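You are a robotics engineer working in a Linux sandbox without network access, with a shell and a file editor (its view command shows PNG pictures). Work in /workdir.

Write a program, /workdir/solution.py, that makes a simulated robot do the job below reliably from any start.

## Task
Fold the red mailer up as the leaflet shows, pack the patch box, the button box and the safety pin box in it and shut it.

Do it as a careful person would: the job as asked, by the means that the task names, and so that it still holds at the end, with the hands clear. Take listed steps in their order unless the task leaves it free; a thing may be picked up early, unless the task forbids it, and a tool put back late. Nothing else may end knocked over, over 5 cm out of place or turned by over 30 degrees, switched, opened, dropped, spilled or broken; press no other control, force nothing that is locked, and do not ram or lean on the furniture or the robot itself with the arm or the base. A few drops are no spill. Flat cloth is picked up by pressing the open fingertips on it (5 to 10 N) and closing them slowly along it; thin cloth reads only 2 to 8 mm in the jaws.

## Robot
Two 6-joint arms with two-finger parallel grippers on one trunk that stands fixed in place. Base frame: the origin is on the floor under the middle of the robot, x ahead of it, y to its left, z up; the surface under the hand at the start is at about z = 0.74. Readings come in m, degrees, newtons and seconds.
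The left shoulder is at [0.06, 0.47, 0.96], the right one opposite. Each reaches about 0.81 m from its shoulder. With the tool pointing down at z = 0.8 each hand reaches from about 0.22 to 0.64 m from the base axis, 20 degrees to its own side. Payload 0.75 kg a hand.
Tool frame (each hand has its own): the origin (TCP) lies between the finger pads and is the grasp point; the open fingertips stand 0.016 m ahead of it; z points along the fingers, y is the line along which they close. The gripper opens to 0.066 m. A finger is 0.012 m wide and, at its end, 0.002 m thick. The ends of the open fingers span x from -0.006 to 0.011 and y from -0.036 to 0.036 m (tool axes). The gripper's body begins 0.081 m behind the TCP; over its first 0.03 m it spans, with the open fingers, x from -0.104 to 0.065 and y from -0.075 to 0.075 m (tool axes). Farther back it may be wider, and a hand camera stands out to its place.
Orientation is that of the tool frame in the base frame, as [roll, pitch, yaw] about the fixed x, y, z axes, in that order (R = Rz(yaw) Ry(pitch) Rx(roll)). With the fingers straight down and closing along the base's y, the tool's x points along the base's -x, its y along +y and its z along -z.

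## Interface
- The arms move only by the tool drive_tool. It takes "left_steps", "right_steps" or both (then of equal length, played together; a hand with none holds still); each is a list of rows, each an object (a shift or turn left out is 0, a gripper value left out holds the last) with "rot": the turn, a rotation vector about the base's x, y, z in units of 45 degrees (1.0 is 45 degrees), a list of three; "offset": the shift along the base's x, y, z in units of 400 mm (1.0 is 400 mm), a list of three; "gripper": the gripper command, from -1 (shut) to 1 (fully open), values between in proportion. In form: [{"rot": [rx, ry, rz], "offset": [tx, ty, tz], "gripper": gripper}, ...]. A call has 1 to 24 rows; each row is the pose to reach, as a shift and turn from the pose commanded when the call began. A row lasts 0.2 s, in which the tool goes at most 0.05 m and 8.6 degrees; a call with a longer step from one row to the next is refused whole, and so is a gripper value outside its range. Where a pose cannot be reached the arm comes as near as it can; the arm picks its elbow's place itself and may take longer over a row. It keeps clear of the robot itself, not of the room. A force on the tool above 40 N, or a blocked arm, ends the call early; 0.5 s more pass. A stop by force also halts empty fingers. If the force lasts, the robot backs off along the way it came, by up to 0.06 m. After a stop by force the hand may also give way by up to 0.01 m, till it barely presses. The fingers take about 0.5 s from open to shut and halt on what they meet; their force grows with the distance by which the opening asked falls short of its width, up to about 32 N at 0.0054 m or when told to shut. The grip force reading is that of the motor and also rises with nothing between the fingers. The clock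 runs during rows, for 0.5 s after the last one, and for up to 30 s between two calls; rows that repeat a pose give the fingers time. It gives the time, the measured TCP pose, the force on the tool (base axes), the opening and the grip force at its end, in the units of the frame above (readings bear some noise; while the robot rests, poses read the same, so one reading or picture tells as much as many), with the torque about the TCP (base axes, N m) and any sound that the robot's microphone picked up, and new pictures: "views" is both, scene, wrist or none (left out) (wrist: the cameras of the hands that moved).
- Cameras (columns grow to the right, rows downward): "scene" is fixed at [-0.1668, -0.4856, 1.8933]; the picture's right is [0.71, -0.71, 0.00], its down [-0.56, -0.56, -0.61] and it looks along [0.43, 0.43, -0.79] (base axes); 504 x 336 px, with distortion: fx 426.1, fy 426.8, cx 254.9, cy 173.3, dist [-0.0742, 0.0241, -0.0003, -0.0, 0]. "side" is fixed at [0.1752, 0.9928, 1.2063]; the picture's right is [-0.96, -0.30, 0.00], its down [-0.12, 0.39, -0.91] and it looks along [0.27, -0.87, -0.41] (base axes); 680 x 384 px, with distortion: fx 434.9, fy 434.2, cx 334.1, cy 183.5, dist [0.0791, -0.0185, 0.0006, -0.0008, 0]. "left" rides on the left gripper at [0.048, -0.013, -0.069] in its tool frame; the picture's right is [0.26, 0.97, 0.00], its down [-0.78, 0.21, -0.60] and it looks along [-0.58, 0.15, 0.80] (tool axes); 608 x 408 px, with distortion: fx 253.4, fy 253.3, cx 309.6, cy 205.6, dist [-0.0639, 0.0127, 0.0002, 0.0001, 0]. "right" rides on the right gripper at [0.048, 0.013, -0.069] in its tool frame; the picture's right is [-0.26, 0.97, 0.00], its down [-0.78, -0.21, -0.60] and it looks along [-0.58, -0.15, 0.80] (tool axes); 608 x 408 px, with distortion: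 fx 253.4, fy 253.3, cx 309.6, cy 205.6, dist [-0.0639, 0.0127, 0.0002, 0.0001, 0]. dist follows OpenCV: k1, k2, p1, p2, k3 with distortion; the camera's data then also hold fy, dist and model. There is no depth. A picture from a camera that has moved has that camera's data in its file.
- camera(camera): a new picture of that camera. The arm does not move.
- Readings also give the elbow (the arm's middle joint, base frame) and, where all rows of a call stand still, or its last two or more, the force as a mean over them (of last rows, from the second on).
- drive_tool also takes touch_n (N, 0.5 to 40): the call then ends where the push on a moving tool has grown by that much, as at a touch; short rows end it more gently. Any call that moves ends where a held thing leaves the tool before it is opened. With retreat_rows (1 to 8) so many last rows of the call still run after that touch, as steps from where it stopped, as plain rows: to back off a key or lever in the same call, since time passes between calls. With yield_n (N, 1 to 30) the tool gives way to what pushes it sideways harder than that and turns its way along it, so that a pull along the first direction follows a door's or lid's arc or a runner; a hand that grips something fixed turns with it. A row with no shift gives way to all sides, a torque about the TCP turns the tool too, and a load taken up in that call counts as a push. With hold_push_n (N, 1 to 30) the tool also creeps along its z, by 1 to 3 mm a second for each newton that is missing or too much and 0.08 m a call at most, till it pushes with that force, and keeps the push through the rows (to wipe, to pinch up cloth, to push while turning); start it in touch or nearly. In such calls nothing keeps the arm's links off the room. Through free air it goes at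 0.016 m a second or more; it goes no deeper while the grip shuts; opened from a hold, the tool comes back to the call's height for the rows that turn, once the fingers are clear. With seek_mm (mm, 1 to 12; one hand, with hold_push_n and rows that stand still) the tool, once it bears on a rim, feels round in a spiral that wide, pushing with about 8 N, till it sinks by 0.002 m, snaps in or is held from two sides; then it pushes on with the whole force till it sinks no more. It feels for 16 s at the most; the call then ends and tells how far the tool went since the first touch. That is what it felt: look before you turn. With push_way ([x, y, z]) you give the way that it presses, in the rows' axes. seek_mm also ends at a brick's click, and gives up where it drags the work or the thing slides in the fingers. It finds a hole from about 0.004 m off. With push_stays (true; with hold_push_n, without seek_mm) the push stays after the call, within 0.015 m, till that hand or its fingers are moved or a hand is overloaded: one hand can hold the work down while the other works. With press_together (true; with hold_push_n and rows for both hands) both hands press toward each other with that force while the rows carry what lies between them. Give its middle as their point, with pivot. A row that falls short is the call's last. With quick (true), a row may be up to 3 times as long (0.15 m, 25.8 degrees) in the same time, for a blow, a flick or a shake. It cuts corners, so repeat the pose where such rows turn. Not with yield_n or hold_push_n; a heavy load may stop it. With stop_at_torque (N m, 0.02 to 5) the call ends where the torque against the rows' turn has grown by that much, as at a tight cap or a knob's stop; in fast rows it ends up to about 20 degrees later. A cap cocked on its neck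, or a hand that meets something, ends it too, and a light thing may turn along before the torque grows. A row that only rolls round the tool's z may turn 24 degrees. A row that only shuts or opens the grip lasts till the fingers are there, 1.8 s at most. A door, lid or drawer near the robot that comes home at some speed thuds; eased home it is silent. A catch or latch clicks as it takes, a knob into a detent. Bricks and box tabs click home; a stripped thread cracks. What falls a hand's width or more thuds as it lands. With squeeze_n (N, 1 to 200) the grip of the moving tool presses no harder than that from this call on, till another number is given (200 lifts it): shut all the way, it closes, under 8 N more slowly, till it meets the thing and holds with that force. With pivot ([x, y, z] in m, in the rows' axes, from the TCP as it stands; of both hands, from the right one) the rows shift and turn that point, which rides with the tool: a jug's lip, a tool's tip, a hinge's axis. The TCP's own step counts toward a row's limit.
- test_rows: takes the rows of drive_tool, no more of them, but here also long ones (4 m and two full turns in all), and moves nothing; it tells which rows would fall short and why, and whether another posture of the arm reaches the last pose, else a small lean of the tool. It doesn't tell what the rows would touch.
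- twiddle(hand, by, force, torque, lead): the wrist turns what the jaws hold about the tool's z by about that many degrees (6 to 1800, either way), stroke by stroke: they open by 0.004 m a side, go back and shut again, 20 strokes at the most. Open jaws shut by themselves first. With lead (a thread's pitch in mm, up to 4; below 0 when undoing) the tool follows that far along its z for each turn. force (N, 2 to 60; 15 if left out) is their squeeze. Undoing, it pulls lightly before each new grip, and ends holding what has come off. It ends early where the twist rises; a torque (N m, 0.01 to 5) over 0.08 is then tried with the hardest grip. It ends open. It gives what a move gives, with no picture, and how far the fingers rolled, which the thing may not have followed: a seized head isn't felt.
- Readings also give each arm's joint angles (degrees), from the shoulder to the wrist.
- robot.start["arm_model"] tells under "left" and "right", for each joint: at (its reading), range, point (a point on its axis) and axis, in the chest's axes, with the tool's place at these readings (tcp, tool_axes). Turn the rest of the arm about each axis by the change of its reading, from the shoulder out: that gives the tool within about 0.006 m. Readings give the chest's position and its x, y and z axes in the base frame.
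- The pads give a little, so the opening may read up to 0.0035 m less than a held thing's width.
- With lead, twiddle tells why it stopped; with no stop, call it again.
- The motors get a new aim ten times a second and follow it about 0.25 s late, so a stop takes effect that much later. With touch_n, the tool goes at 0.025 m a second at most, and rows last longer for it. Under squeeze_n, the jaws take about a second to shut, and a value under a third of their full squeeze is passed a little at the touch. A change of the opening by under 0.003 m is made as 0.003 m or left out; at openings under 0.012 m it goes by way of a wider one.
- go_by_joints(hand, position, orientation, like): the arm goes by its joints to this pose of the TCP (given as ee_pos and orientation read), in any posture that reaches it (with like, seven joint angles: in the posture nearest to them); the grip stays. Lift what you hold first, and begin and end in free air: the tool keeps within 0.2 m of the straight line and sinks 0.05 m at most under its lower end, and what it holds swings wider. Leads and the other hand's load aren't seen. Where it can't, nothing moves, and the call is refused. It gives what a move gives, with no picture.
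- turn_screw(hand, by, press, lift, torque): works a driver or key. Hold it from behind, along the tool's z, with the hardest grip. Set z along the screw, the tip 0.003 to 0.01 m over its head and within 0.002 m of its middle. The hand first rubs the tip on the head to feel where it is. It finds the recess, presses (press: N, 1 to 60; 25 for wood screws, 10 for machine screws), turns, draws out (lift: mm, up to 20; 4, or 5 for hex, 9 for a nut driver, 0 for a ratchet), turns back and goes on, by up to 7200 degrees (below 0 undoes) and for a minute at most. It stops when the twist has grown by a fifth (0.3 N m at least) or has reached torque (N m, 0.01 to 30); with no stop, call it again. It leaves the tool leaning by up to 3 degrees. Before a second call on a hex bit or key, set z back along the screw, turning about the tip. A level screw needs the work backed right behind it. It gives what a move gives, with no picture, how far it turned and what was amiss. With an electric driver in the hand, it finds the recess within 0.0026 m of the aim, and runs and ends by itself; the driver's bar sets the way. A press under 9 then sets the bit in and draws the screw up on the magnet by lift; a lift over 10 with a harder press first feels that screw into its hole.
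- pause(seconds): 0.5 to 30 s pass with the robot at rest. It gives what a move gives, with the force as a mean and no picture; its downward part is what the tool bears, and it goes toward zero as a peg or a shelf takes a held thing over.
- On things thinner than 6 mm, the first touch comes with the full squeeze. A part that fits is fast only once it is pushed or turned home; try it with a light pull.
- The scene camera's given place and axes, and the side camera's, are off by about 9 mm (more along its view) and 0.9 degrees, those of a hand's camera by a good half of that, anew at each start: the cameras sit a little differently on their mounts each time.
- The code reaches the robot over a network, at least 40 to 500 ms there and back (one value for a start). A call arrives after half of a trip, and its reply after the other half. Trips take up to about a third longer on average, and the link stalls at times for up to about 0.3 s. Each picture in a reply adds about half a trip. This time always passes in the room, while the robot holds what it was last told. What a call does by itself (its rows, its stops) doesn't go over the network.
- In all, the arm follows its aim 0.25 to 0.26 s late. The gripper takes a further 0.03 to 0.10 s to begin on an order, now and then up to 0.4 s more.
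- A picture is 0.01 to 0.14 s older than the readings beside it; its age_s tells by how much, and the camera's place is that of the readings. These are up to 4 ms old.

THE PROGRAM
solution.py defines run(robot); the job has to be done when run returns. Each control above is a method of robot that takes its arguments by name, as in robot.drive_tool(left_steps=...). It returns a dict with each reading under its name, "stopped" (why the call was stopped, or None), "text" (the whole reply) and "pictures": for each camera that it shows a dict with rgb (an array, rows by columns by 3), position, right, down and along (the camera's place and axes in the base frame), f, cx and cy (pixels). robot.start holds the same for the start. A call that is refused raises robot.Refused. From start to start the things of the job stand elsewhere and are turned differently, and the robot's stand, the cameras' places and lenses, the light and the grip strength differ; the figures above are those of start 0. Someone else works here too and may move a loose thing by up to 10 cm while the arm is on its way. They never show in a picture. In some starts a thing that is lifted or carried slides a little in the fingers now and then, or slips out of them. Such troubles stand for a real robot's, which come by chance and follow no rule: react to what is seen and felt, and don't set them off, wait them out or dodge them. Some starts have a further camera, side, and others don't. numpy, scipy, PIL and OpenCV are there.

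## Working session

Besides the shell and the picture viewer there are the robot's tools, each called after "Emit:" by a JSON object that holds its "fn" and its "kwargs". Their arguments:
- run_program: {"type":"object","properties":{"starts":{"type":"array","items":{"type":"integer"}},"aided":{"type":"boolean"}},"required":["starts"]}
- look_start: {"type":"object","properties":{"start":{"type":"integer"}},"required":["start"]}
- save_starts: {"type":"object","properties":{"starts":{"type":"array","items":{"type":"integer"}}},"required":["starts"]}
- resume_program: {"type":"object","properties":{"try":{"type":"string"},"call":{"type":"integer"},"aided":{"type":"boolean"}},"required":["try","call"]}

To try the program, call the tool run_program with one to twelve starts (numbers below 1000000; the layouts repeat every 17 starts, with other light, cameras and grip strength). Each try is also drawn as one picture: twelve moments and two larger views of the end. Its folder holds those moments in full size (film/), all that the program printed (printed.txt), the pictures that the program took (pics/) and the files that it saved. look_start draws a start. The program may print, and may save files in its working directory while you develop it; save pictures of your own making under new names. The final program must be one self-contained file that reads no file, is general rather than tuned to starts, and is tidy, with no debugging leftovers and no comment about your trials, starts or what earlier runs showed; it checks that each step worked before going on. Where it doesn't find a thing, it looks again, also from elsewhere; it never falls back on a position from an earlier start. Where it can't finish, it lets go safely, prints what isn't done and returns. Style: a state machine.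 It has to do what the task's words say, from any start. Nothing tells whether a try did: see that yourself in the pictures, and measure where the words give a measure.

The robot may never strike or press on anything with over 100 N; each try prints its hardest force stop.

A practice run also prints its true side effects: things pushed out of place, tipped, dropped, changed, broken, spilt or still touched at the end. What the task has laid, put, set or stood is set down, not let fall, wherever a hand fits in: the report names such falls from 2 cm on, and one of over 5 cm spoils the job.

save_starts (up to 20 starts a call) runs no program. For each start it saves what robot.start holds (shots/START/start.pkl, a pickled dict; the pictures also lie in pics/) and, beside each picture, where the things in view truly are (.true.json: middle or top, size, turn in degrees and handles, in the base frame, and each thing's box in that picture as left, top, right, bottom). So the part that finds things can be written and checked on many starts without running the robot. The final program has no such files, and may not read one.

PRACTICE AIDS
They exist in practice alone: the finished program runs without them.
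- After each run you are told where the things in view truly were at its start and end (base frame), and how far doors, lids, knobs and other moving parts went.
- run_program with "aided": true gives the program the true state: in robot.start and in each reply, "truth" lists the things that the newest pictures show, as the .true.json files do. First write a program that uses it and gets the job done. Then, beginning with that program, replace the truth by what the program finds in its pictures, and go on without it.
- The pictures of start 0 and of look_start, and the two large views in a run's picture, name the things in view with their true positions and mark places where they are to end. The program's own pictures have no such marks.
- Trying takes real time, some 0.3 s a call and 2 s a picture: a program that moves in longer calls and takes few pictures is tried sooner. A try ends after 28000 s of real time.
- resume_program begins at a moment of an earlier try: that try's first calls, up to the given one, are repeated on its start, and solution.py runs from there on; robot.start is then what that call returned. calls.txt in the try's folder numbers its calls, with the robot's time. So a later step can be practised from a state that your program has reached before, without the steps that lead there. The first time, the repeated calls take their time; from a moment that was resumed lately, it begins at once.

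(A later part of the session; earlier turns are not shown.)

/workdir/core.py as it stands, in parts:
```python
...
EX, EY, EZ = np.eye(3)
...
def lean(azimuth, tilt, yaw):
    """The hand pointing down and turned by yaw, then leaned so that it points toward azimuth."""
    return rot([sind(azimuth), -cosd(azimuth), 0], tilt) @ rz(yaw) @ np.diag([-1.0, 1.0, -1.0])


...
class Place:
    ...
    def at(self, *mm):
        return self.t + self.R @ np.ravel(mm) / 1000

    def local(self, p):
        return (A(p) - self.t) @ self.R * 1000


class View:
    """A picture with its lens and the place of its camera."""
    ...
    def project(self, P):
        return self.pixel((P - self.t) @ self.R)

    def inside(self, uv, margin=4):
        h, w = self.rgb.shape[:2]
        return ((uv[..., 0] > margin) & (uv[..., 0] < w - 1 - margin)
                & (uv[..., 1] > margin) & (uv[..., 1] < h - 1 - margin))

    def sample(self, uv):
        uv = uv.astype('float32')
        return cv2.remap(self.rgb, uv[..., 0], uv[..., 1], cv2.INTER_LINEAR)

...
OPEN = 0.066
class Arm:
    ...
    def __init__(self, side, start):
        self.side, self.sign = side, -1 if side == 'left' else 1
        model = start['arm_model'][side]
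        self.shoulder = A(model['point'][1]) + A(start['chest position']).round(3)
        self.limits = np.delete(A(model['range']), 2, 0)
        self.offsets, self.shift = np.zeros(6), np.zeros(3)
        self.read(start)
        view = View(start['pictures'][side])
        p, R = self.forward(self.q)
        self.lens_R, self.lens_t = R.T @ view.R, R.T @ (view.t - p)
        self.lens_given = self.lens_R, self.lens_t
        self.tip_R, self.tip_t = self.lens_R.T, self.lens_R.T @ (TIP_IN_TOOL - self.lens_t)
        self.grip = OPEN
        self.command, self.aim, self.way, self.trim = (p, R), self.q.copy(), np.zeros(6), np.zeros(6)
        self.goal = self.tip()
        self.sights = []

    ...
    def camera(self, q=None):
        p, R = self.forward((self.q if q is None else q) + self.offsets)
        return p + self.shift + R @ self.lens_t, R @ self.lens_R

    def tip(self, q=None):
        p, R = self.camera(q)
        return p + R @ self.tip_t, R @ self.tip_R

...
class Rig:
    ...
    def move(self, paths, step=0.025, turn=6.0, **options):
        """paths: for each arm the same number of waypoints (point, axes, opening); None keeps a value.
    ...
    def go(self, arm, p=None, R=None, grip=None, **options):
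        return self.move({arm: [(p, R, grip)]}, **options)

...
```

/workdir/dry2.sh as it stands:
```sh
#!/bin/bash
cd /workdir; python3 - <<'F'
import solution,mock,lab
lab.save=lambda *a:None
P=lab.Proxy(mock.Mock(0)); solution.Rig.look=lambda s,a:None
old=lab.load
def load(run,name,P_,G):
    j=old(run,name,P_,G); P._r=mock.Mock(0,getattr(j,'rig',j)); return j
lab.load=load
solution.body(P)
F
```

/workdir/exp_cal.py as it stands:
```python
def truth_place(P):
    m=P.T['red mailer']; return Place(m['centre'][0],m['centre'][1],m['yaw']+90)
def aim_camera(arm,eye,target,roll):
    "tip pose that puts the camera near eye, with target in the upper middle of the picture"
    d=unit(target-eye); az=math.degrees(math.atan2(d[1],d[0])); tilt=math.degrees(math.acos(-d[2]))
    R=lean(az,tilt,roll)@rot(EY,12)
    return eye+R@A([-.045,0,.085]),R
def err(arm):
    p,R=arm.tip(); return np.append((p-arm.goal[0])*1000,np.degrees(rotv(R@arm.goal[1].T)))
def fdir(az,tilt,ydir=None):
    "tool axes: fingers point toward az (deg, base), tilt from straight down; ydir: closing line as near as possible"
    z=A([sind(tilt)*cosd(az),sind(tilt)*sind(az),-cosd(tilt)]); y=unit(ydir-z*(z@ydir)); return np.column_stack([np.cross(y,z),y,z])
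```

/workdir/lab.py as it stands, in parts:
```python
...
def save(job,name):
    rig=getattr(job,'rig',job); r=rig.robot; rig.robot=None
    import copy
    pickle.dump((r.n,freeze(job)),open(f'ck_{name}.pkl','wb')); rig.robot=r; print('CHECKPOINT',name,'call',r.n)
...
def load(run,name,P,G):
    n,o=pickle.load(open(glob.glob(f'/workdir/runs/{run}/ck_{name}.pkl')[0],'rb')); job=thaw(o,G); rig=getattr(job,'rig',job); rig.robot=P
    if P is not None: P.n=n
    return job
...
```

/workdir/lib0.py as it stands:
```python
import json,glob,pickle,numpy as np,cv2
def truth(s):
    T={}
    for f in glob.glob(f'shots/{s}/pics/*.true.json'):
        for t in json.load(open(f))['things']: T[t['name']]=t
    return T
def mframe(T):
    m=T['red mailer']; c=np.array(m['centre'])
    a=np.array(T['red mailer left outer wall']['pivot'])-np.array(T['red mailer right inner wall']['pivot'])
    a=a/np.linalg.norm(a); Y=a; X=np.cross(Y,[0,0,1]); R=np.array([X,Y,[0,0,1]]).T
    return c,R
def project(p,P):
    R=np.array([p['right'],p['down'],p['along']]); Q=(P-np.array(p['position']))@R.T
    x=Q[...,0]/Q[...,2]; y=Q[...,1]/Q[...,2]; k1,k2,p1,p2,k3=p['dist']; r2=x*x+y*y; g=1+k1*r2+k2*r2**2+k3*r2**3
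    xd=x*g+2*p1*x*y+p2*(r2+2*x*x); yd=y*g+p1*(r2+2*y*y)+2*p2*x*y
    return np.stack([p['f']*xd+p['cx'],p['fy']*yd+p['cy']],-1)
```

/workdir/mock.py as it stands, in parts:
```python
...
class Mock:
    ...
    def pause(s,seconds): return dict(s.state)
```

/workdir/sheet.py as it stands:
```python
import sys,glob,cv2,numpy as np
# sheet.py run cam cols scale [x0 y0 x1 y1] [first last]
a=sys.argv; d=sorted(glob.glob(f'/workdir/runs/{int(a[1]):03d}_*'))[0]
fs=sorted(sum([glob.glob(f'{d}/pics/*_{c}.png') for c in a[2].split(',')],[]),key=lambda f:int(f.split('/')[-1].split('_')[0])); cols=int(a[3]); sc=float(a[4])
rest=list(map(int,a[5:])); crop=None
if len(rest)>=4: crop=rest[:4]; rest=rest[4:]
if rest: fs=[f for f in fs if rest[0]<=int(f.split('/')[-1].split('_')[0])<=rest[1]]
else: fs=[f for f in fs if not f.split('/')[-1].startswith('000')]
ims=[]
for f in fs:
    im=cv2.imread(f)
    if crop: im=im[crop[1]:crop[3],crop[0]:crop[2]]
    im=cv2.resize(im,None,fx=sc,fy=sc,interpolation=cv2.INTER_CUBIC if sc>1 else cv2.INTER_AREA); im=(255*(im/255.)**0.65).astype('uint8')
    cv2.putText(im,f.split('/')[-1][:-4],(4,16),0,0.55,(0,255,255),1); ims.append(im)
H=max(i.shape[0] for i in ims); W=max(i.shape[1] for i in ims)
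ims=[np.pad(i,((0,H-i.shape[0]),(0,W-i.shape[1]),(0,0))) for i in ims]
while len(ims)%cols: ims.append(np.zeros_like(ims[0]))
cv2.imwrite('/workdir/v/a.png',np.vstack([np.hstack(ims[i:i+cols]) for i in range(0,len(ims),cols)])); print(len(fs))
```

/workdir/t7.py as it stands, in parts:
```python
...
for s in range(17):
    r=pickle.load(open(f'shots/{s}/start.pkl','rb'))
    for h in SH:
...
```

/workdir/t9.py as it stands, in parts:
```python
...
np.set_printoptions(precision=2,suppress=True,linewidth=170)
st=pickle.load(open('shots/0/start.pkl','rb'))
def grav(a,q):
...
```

View /workdir/v/a.png

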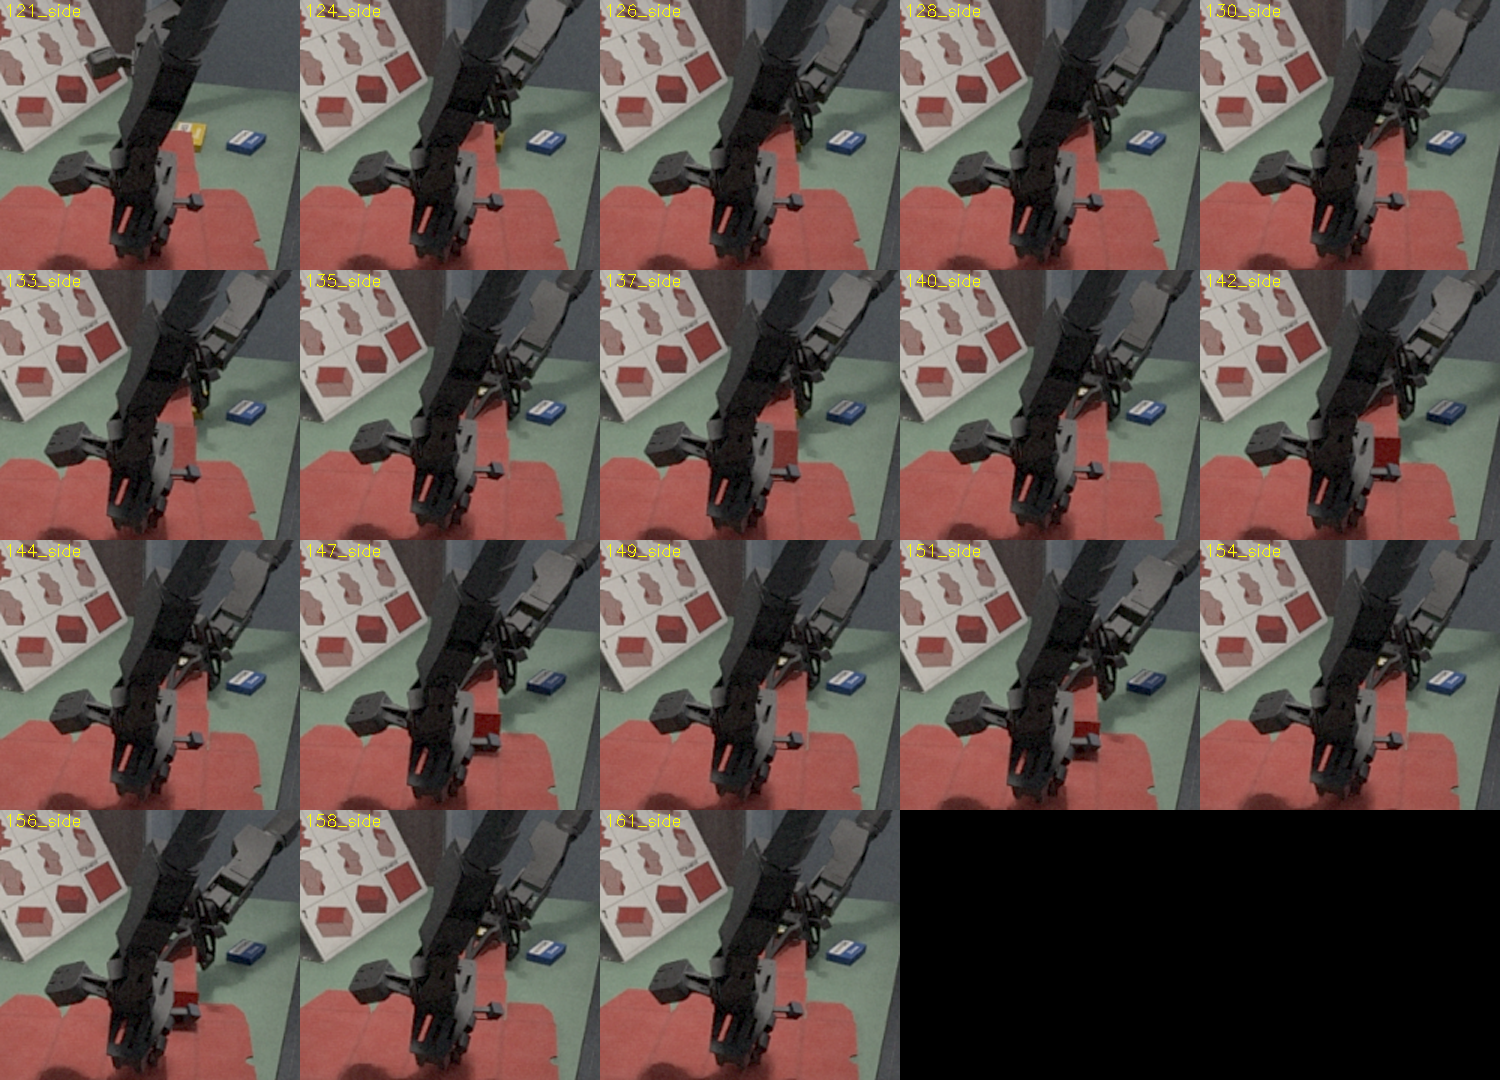

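```bash
cd /workdir && python3 - <<'E'
import pickle
L=pickle.load(open('runs/013_start0/log.pkl','rb'))
for l in L[8:14]:
    T={t['name']:t for t in l['r'].get('truth') or []}
    print(l['n'],l['name'],l['r']['time_s'],len(T),T.get('red mailer right outer wall',{}).get('now'))
E
cat exp_cal.py - <<'E' | ./mk.sh
def body(P):
    rig=lab.load('011_start0','b',P,globals()); L,Rr=rig.arms; pl=rig.place; sg=rig.sg
    def ang(tag): 
        P.camera(camera='right'); print(tag,pl.local(Rr.tip()[0]),Rr.force,[P.T.get(k,{}).get('now') for k in ('right outer wall','right wall top','right inner wall')],P.T.get('red mailer',{}).get('centre'))
    rig.move({L:[(pl.at(0,-40,15),None,None),(pl.at(0,40,15),lean(90,-20,0),None),(pl.at(0,40,-3),None,None)]})
    R=fdir(90+pl.yaw,55,-sg*EZ); off=-R[:,1]*sg*OPEN/2
    rig.go(Rr,pl.at(0,-215,45)+off,R)
    R=fdir(65,66,-sg*EZ); off=-R[:,1]*sg*OPEN/2
    rig.go(Rr,pl.at(0,-185,50)+off,R)
    rig.go(Rr,pl.at(0,-180,55),R,0); ang('shut')
    rig.go(Rr,pl.at(0,-140,75),step=.012); rig.go(Rr,pl.at(0,-110,85),step=.012); ang('load')
    rig.go(Rr,grip=OPEN); ang('open')
    rig.go(Rr,pl.at(-20,-240,110),step=.012); ang('free')
    P.pause(seconds=5); ang('later')
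    P.pause(seconds=20); ang('later')
    rig.go(Rr,pl.at(0,-240,50),grip=0); ang('free'); lab.save(rig,'c')
    for Y,Z in ((-120,50),(-100,55),(-85,60),(-70,60)):
        try: rig.go(Rr,pl.at(0,Y,Z),step=.012); ang('load')
        except Trouble as e: print(e); break
        rig.go(Rr,pl.at(0,-200,45),step=.02); ang('  free')
    P.pause(seconds=20); ang('later')
E
./dry2.sh | tail -3
```

```text
101 drive_tool 133.8 16 34.2
load [ -0.  -70.   59.9] [-0.6  0.6 -0.5] [-0.0, 0.0, 0.0] [0.361, 0.286, 0.741]
  free [  -0.  -200.    44.9] [-0.6  0.6 -0.5] [-0.0, 0.0, 0.0] [0.361, 0.286, 0.741]
later [  -0.  -200.    44.9] [-0.6  0.6 -0.5] [-0.0, 0.0, 0.0] [0.361, 0.286, 0.741]Traceback (most recent call last):
  File "<stdin>", line 5, in <module>
KeyError: 'time_s'
```

Emit:
{"fn": "resume_program", "kwargs": {"try": "011_start0", "call": 93, "aided": true}}

```text
start 0: the program ran to its end; ended at 217 s after 36 calls; force stops 0; side effects: kit box is still touched; picture: runs/014_start0/film.png
truly, at the start (base frame, m): red mailer middle [0.361, 0.286, 0.741], turned -74.0 degrees; patch box middle [0.398, -0.048, 0.748], turned -84.0 degrees; red mailer inside top [0.365, 0.287, 0.743], turned -74.0 degrees; button box middle [0.298, -0.054, 0.748], turned -105.0 degrees; safety pin box middle [0.476, -0.035, 0.748], turned -108.0 degrees; red mailer front wall middle [0.27, 0.26, 0.741], turned to 0.0 degrees (shut 90.0, open 0.0); red mailer right front ear middle [0.304, 0.143, 0.741], turned to -0.0 degrees (shut 90.0, open 0.0); red mailer right outer wall middle [0.398, 0.156, 0.741], turned to -0.0 degrees (shut 90.0, open 0.0); red mailer back wall middle [0.453, 0.312, 0.741], turned to -0.0 degrees (shut 90.0, open 0.0); red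 mailer right inner wall middle [0.42, 0.08, 0.741], turned to 0.0 degrees (shut 90.0, open 0.0); red mailer right wall top middle [0.409, 0.118, 0.741], turned to 0.0 degrees (shut 90.0, open 0.0); red mailer left front ear middle [0.237, 0.377, 0.741], turned to -0.0 degrees (shut 90.0, open 0.0); red mailer right back ear middle [0.485, 0.195, 0.741], turned to 0.0 degrees (shut 90.0, open 0.0); red mailer left outer wall middle [0.324, 0.416, 0.741], turned to -0.0 degrees (shut 90.0, open 0.0); red mailer left back ear middle [0.418, 0.428, 0.741], turned to 0.0 degrees (shut 90.0, open 0.0); red mailer left wall top middle [0.313, 0.454, 0.741], turned to 0.0 degrees (shut 90.0, open 0.0)
truly, at the end (base frame, m): red mailer middle [0.36, 0.291, 0.741], turned -74.0 degrees; patch box middle [0.404, -0.065, 0.748], turned -84.0 degrees; red mailer inside top [0.364, 0.292, 0.743], turned -74.0 degrees; button box middle [0.298, -0.054, 0.748], turned -105.0 degrees; safety pin box middle [0.476, -0.035, 0.748], turned -108.0 degrees; red mailer right inner wall middle [0.407, 0.127, 0.831], turned to -13.3 degrees (shut 90.0, open 0.0); red mailer right wall top middle [0.399, 0.154, 0.804], turned to 1.0 degrees (shut 90.0, open 0.0); red mailer back wall middle [0.452, 0.317, 0.741], turned to 0.0 degrees (shut 90.0, open 0.0); red mailer left outer wall middle [0.323, 0.421, 0.742], turned to 0.3 degrees (shut 90.0, open 0.0); red mailer right outer wall middle [0.393, 0.176, 0.772], turned to 55.1 degrees (shut 90.0, open 0.0); red mailer front wall middle [0.269, 0.265, 0.742], turned to 0.0 degrees (shut 90.0, open 0.0); red mailer left back ear middle [0.418, 0.433, 0.742], turned to 1.3 degrees (shut 90.0, open 0.0); red mailer left front ear middle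 [0.236, 0.382, 0.742], turned to 1.3 degrees (shut 90.0, open 0.0); red mailer left wall top middle [0.312, 0.459, 0.742], turned to 0.4 degrees (shut 90.0, open 0.0); red mailer right front ear middle [0.303, 0.148, 0.742], turned to 0.0 degrees (shut 90.0, open 0.0); red mailer right back ear middle [0.484, 0.2, 0.742], turned to 0.0 degrees (shut 90.0, open 0.0)
truly, parts that move: red mailer front wall turns from 90 (shut) to 0 (open) degrees: 0 at the start, 0 to 0 on the way, 0 at the end; red mailer right front ear turns from 90 (shut) to 0 (open) degrees: -0 at the start, -0 to -0 on the way, 0 at the end; red mailer right outer wall turns from 90 (shut) to 0 (open) degrees: -0 at the start, -0 to 113.3 on the way, 55.1 at the end; red mailer back wall turns from 90 (shut) to 0 (open) degrees: -0 at the start, -0 to -0 on the way, 0 at the end; red mailer right inner wall turns from 90 (shut) to 0 (open) degrees: 0 at the start, -42.1 to 7 on the way, -13.3 at the end; red mailer right wall top turns from 90 (shut) to 0 (open) degrees: 0 at the start, -14.2 to 7.9 on the way, 1 at the end; red mailer left front ear turns from 90 (shut) to 0 (open) degrees: -0 at the start, -0 to 1.4 on the way, 1.3 at the end; red mailer right back ear turns from 90 (shut) to 0 (open) degrees: 0 at the start, 0 to 0 on the way, 0 at the end
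```

```bash
cd /workdir && cat runs/014_start0/out.txt;  python3 sheet.py 14 right 5 0.45
```

```text
shut [   6.1 -184.6   57.7] [ 4.8 -0.5  1.8] [32.2, -1.0, -1.7] [0.36, 0.29, 0.741]
load [   8.5 -116.8   89.9] [ 0.3 -7.2  3.5] [85.7, -14.2, -42.1] [0.36, 0.291, 0.741]
open [   1.8 -110.3   86.4] [ 0.6 -2.8  1.4] [67.3, -1.1, -18.1] [0.36, 0.291, 0.741]
free [ -20.2 -240.7  109.8] [ 1.8  3.7 -3.1] [38.8, 0.3, -15.3] [0.36, 0.291, 0.741]
later [ -20.2 -240.7  109.8] [ 1.8  3.7 -3.1] [38.8, 0.3, -15.3] [0.36, 0.291, 0.741]
later [ -20.2 -240.7  109.8] [ 1.8  3.7 -3.1] [38.8, 0.3, -15.3] [0.36, 0.291, 0.741]
free [  -0.6 -240.8   50.5] [-3.1 -3.5  2.5] [38.8, 0.3, -15.3] [0.36, 0.291, 0.741]
CHECKPOINT c call 111
load [   2.1 -122.2   52.9] [-0.6 -6.3  4.2] [70.0, 0.8, -15.0] [0.36, 0.291, 0.741]
  free [   0.  -198.4   47.7] [ 1.8  3.9 -2.2] [41.6, 1.2, -13.6] [0.36, 0.291, 0.741]
load [   1.8 -103.1   53. ] [-1.5 -7.   2.6] [85.1, 1.2, -13.9] [0.36, 0.291, 0.741]
  free [   0.3 -199.4   46.7] [ 2.2  4.2 -2.6] [41.6, 1.3, -13.0] [0.36, 0.291, 0.741]
load [  1.7 -87.9  60.3] [-1.6 -8.1  2.6] [99.7, 1.3, -13.1] [0.36, 0.291, 0.741]
  free [  -0.1 -198.6   46.4] [ 1.8  4.6 -2.9] [47.6, 1.3, -13.1] [0.36, 0.291, 0.741]
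load [  2.8 -72.1  62.2] [-0.4 -7.5  3.3] [113.3, 1.2, -13.1] [0.36, 0.291, 0.741]
  free [   0.4 -199.6   46.5] [ 2.2  4.6 -2.8] [55.1, 1.0, -13.3] [0.36, 0.291, 0.741]
later [   0.4 -199.6   46.5] [ 2.2  4.6 -2.8] [55.1, 1.0, -13.3] [0.36, 0.291, 0.741]
real time 171 s
17
```

View /workdir/v/a.png

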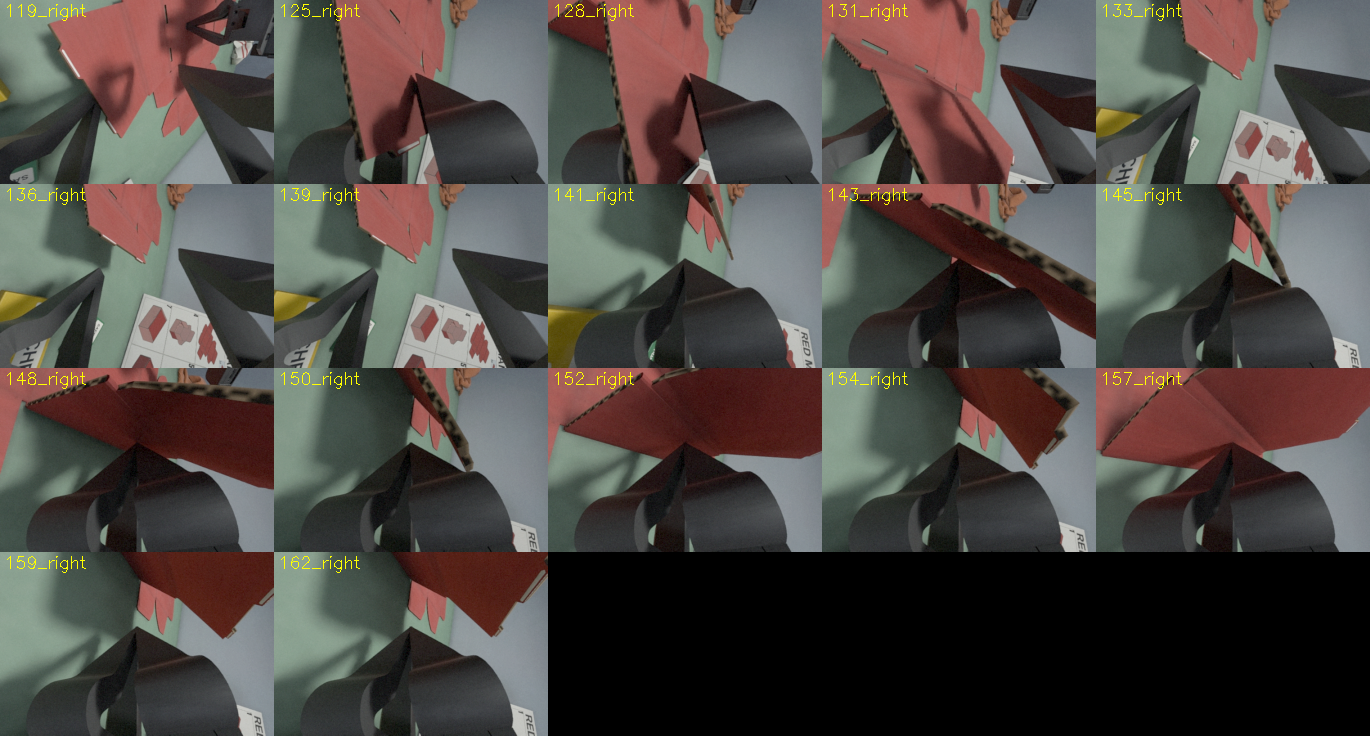

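```bash
cd /workdir
python3 - <<'E'
import pickle,numpy as np,cv2,json,lib0
from core import *
st=pickle.load(open('shots/0/start.pkl','rb')); print(st['arm_model']['left']['range'],st['arm_model']['right']['range'])
# top-view mosaics from scene cam
ims=[]
for s in range(17):
    st=pickle.load(open(f'shots/{s}/start.pkl','rb')); xs=np.arange(1.0,0.05,-.004); ys=np.arange(.85,-.7,-.004)
    P=np.stack([*np.meshgrid(xs,ys,indexing='ij'),np.full((len(xs),len(ys)),.74)],-1)
    v=View(st['pictures']['scene']); uv=v.project(P); im=v.sample(uv); im[~v.inside(uv)]=0
    im=np.clip(255*(im/np.percentile(im,97))**.7,0,255).astype('uint8')[...,::-1].copy()
    for x in (.2,.4,.6,.8): cv2.line(im,(0,int((1-x)/.004)),(im.shape[1],int((1-x)/.004)),(255,255,0),1)
    for y in (-.4,-.2,0,.2,.4,.6): cv2.line(im,(int((.85-y)/.004),0),(int((.85-y)/.004),im.shape[0]),(0,255,255) if y==0 else (255,255,0),1)
    cv2.putText(im,str(s),(3,16),0,.6,(255,255,255),2); ims.append(im)
ims=ims[:16]
cv2.imwrite('v/a.png',np.vstack([np.hstack(ims[i:i+4]) for i in range(0,16,4)]))
E
```

```text
[[-175.0, 175.0], [-104.0, 70.0], [0.0, 0.0], [2.0, 178.0], [-175.0, 175.0], [-105.0, 126.0], [-175.0, 175.0]] [[-175.0, 175.0], [-104.0, 70.0], [0.0, 0.0], [2.0, 178.0], [-175.0, 175.0], [-105.0, 126.0], [-175.0, 175.0]]
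```

View /workdir/v/a.png

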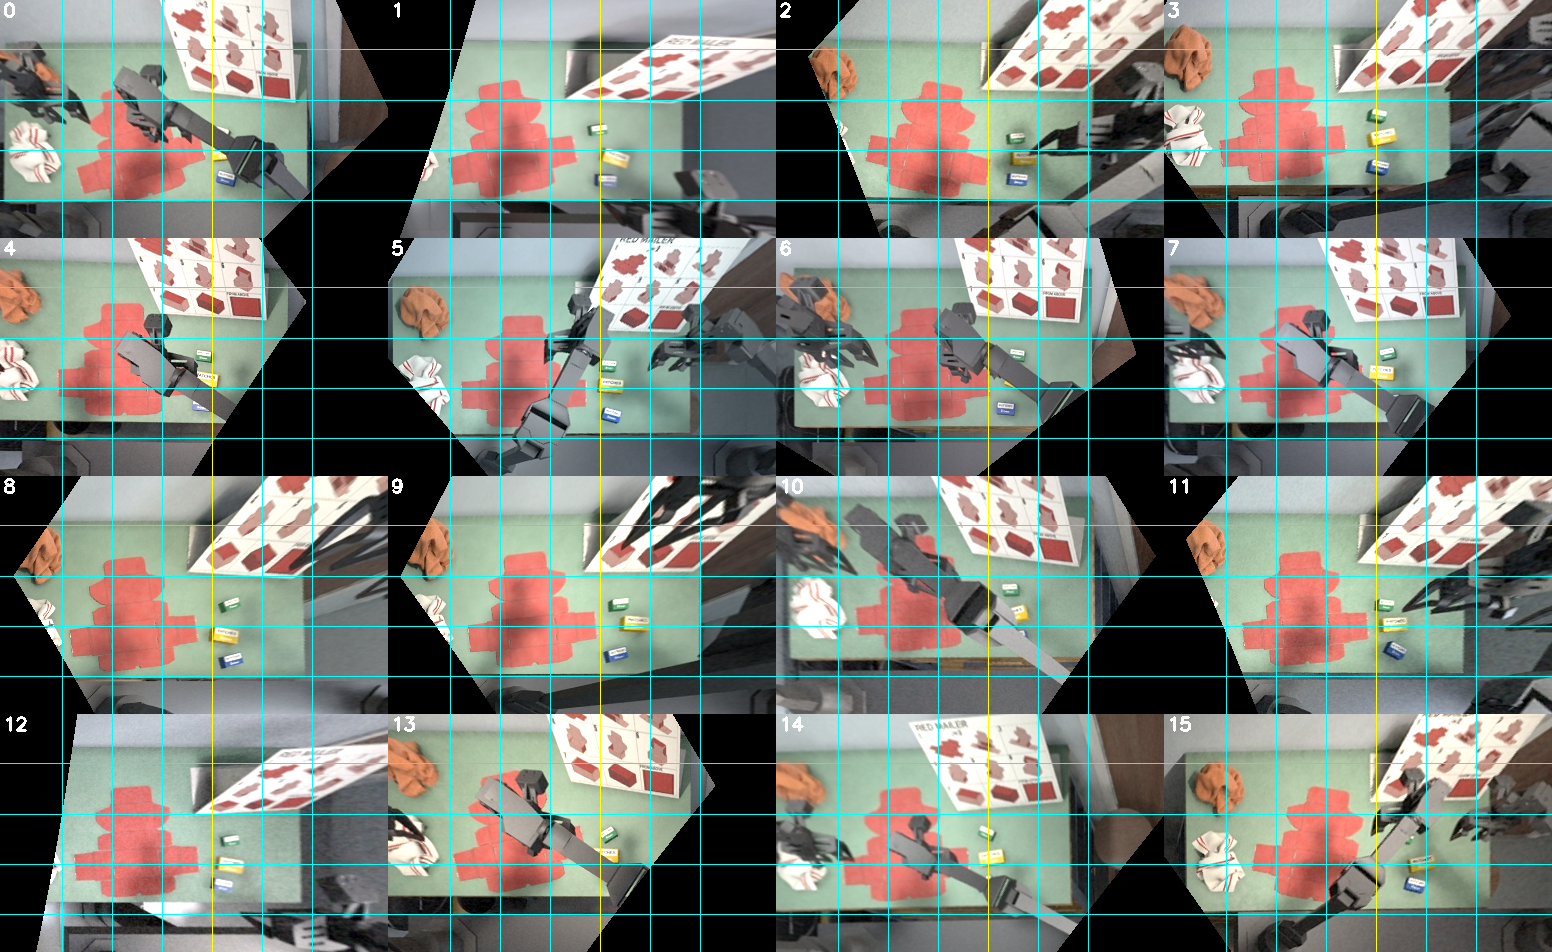

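```bash
cd /workdir && python3 - <<'E'
import lib0,numpy as np
for s in range(17):
    T=lib0.truth(s); m=T['red mailer']
    print(s,m['centre'][:2],round(m['yaw']+90),*[(T[k]['centre'][:2],round(T[k]['yaw']+180),round(np.hypot(T[k]['centre'][0]-.06,T[k]['centre'][1]+.47),2)) if k in T else None for k in ('button box','patch box','safety pin box')])
E
```

```text
0 [0.361, 0.286] 16 ([0.298, -0.054], 75, np.float64(0.48)) ([0.398, -0.048], 96, np.float64(0.54)) ([0.476, -0.035], 72, np.float64(0.6))
1 [0.37, 0.355] 11 ([0.296, -0.005], 90, np.float64(0.52)) ([0.386, -0.039], 73, np.float64(0.54)) ([0.494, 0.028], 99, np.float64(0.66))
2 [0.365, 0.25] -10 ([0.292, -0.106], 86, np.float64(0.43)) ([0.378, -0.131], 92, np.float64(0.46)) ([0.457, -0.097], 96, np.float64(0.54))
3 [0.415, 0.36] 7 ([0.324, -0.013], 77, np.float64(0.53)) ([0.443, -0.029], 101, np.float64(0.58)) ([0.529, -0.011], 78, np.float64(0.66))
4 [0.417, 0.328] 2 ([0.331, 0.015], 87, np.float64(0.56)) ([0.432, 0.001], 82, np.float64(0.6)) ([0.525, 0.01], 83, np.float64(0.67))
5 [0.37, 0.303] 1 ([0.279, -0.043], 75, np.float64(0.48)) ([0.396, -0.042], 85, np.float64(0.54)) ([0.475, -0.032], 86, np.float64(0.6))
6 [0.418, 0.246] 4 ([0.327, -0.075], 85, np.float64(0.48)) ([0.431, -0.123], 67, np.float64(0.51)) ([0.54, -0.121], 82, np.float64(0.59))
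7 [0.415, 0.293] 5 ([0.345, -0.072], 95, np.float64(0.49)) ([0.455, -0.036], 86, np.float64(0.59)) ([0.531, -0.058], 103, np.float64(0.63))
8 [0.378, 0.315] 7 ([0.276, -0.061], 105, np.float64(0.46)) ([0.373, -0.034], 80, np.float64(0.54)) ([0.496, -0.06], 108, np.float64(0.6))
9 [0.377, 0.286] 6 ([0.282, -0.034], 104, np.float64(0.49)) ([0.401, -0.105], 86, np.float64(0.5)) ([0.476, -0.042], 95, np.float64(0.6))
10 [0.422, 0.262] 5 ([0.332, -0.127], 101, np.float64(0.44)) ([0.42, -0.115], 105, np.float64(0.51)) ([0.519, -0.101], 92, np.float64(0.59))
11 [0.377, 0.277] 5 ([0.298, -0.078], 62, np.float64(0.46)) ([0.401, -0.068], 94, np.float64(0.53)) ([0.477, -0.031], 84, np.float64(0.61))
12 [0.419, 0.298] 4 ([0.334, -0.038], 79, np.float64(0.51)) ([0.413, -0.07], 80, np.float64(0.53)) ([0.511, -0.074], 99, np.float64(0.6))
13 [0.425, 0.293] 13 ([0.345, -0.085], 98, np.float64(0.48)) ([0.415, -0.044], 89, np.float64(0.55)) ([0.497, -0.052], 122, np.float64(0.6))
14 [0.422, 0.334] 4 ([0.343, 0.015], 110, np.float64(0.56)) ([0.443, -0.014], 99, np.float64(0.6)) ([0.543, 0.005], 64, np.float64(0.68))
15 [0.379, 0.264] -10 ([0.298, -0.117], 75, np.float64(0.43)) ([0.383, -0.143], 101, np.float64(0.46)) ([0.489, -0.079], 67, np.float64(0.58))
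16 [0.41, 0.291] -6 ([0.328, -0.077], 73, np.float64(0.48)) ([0.433, -0.049], 67, np.float64(0.56)) ([0.535, -0.024], 89, np.float64(0.65))
```

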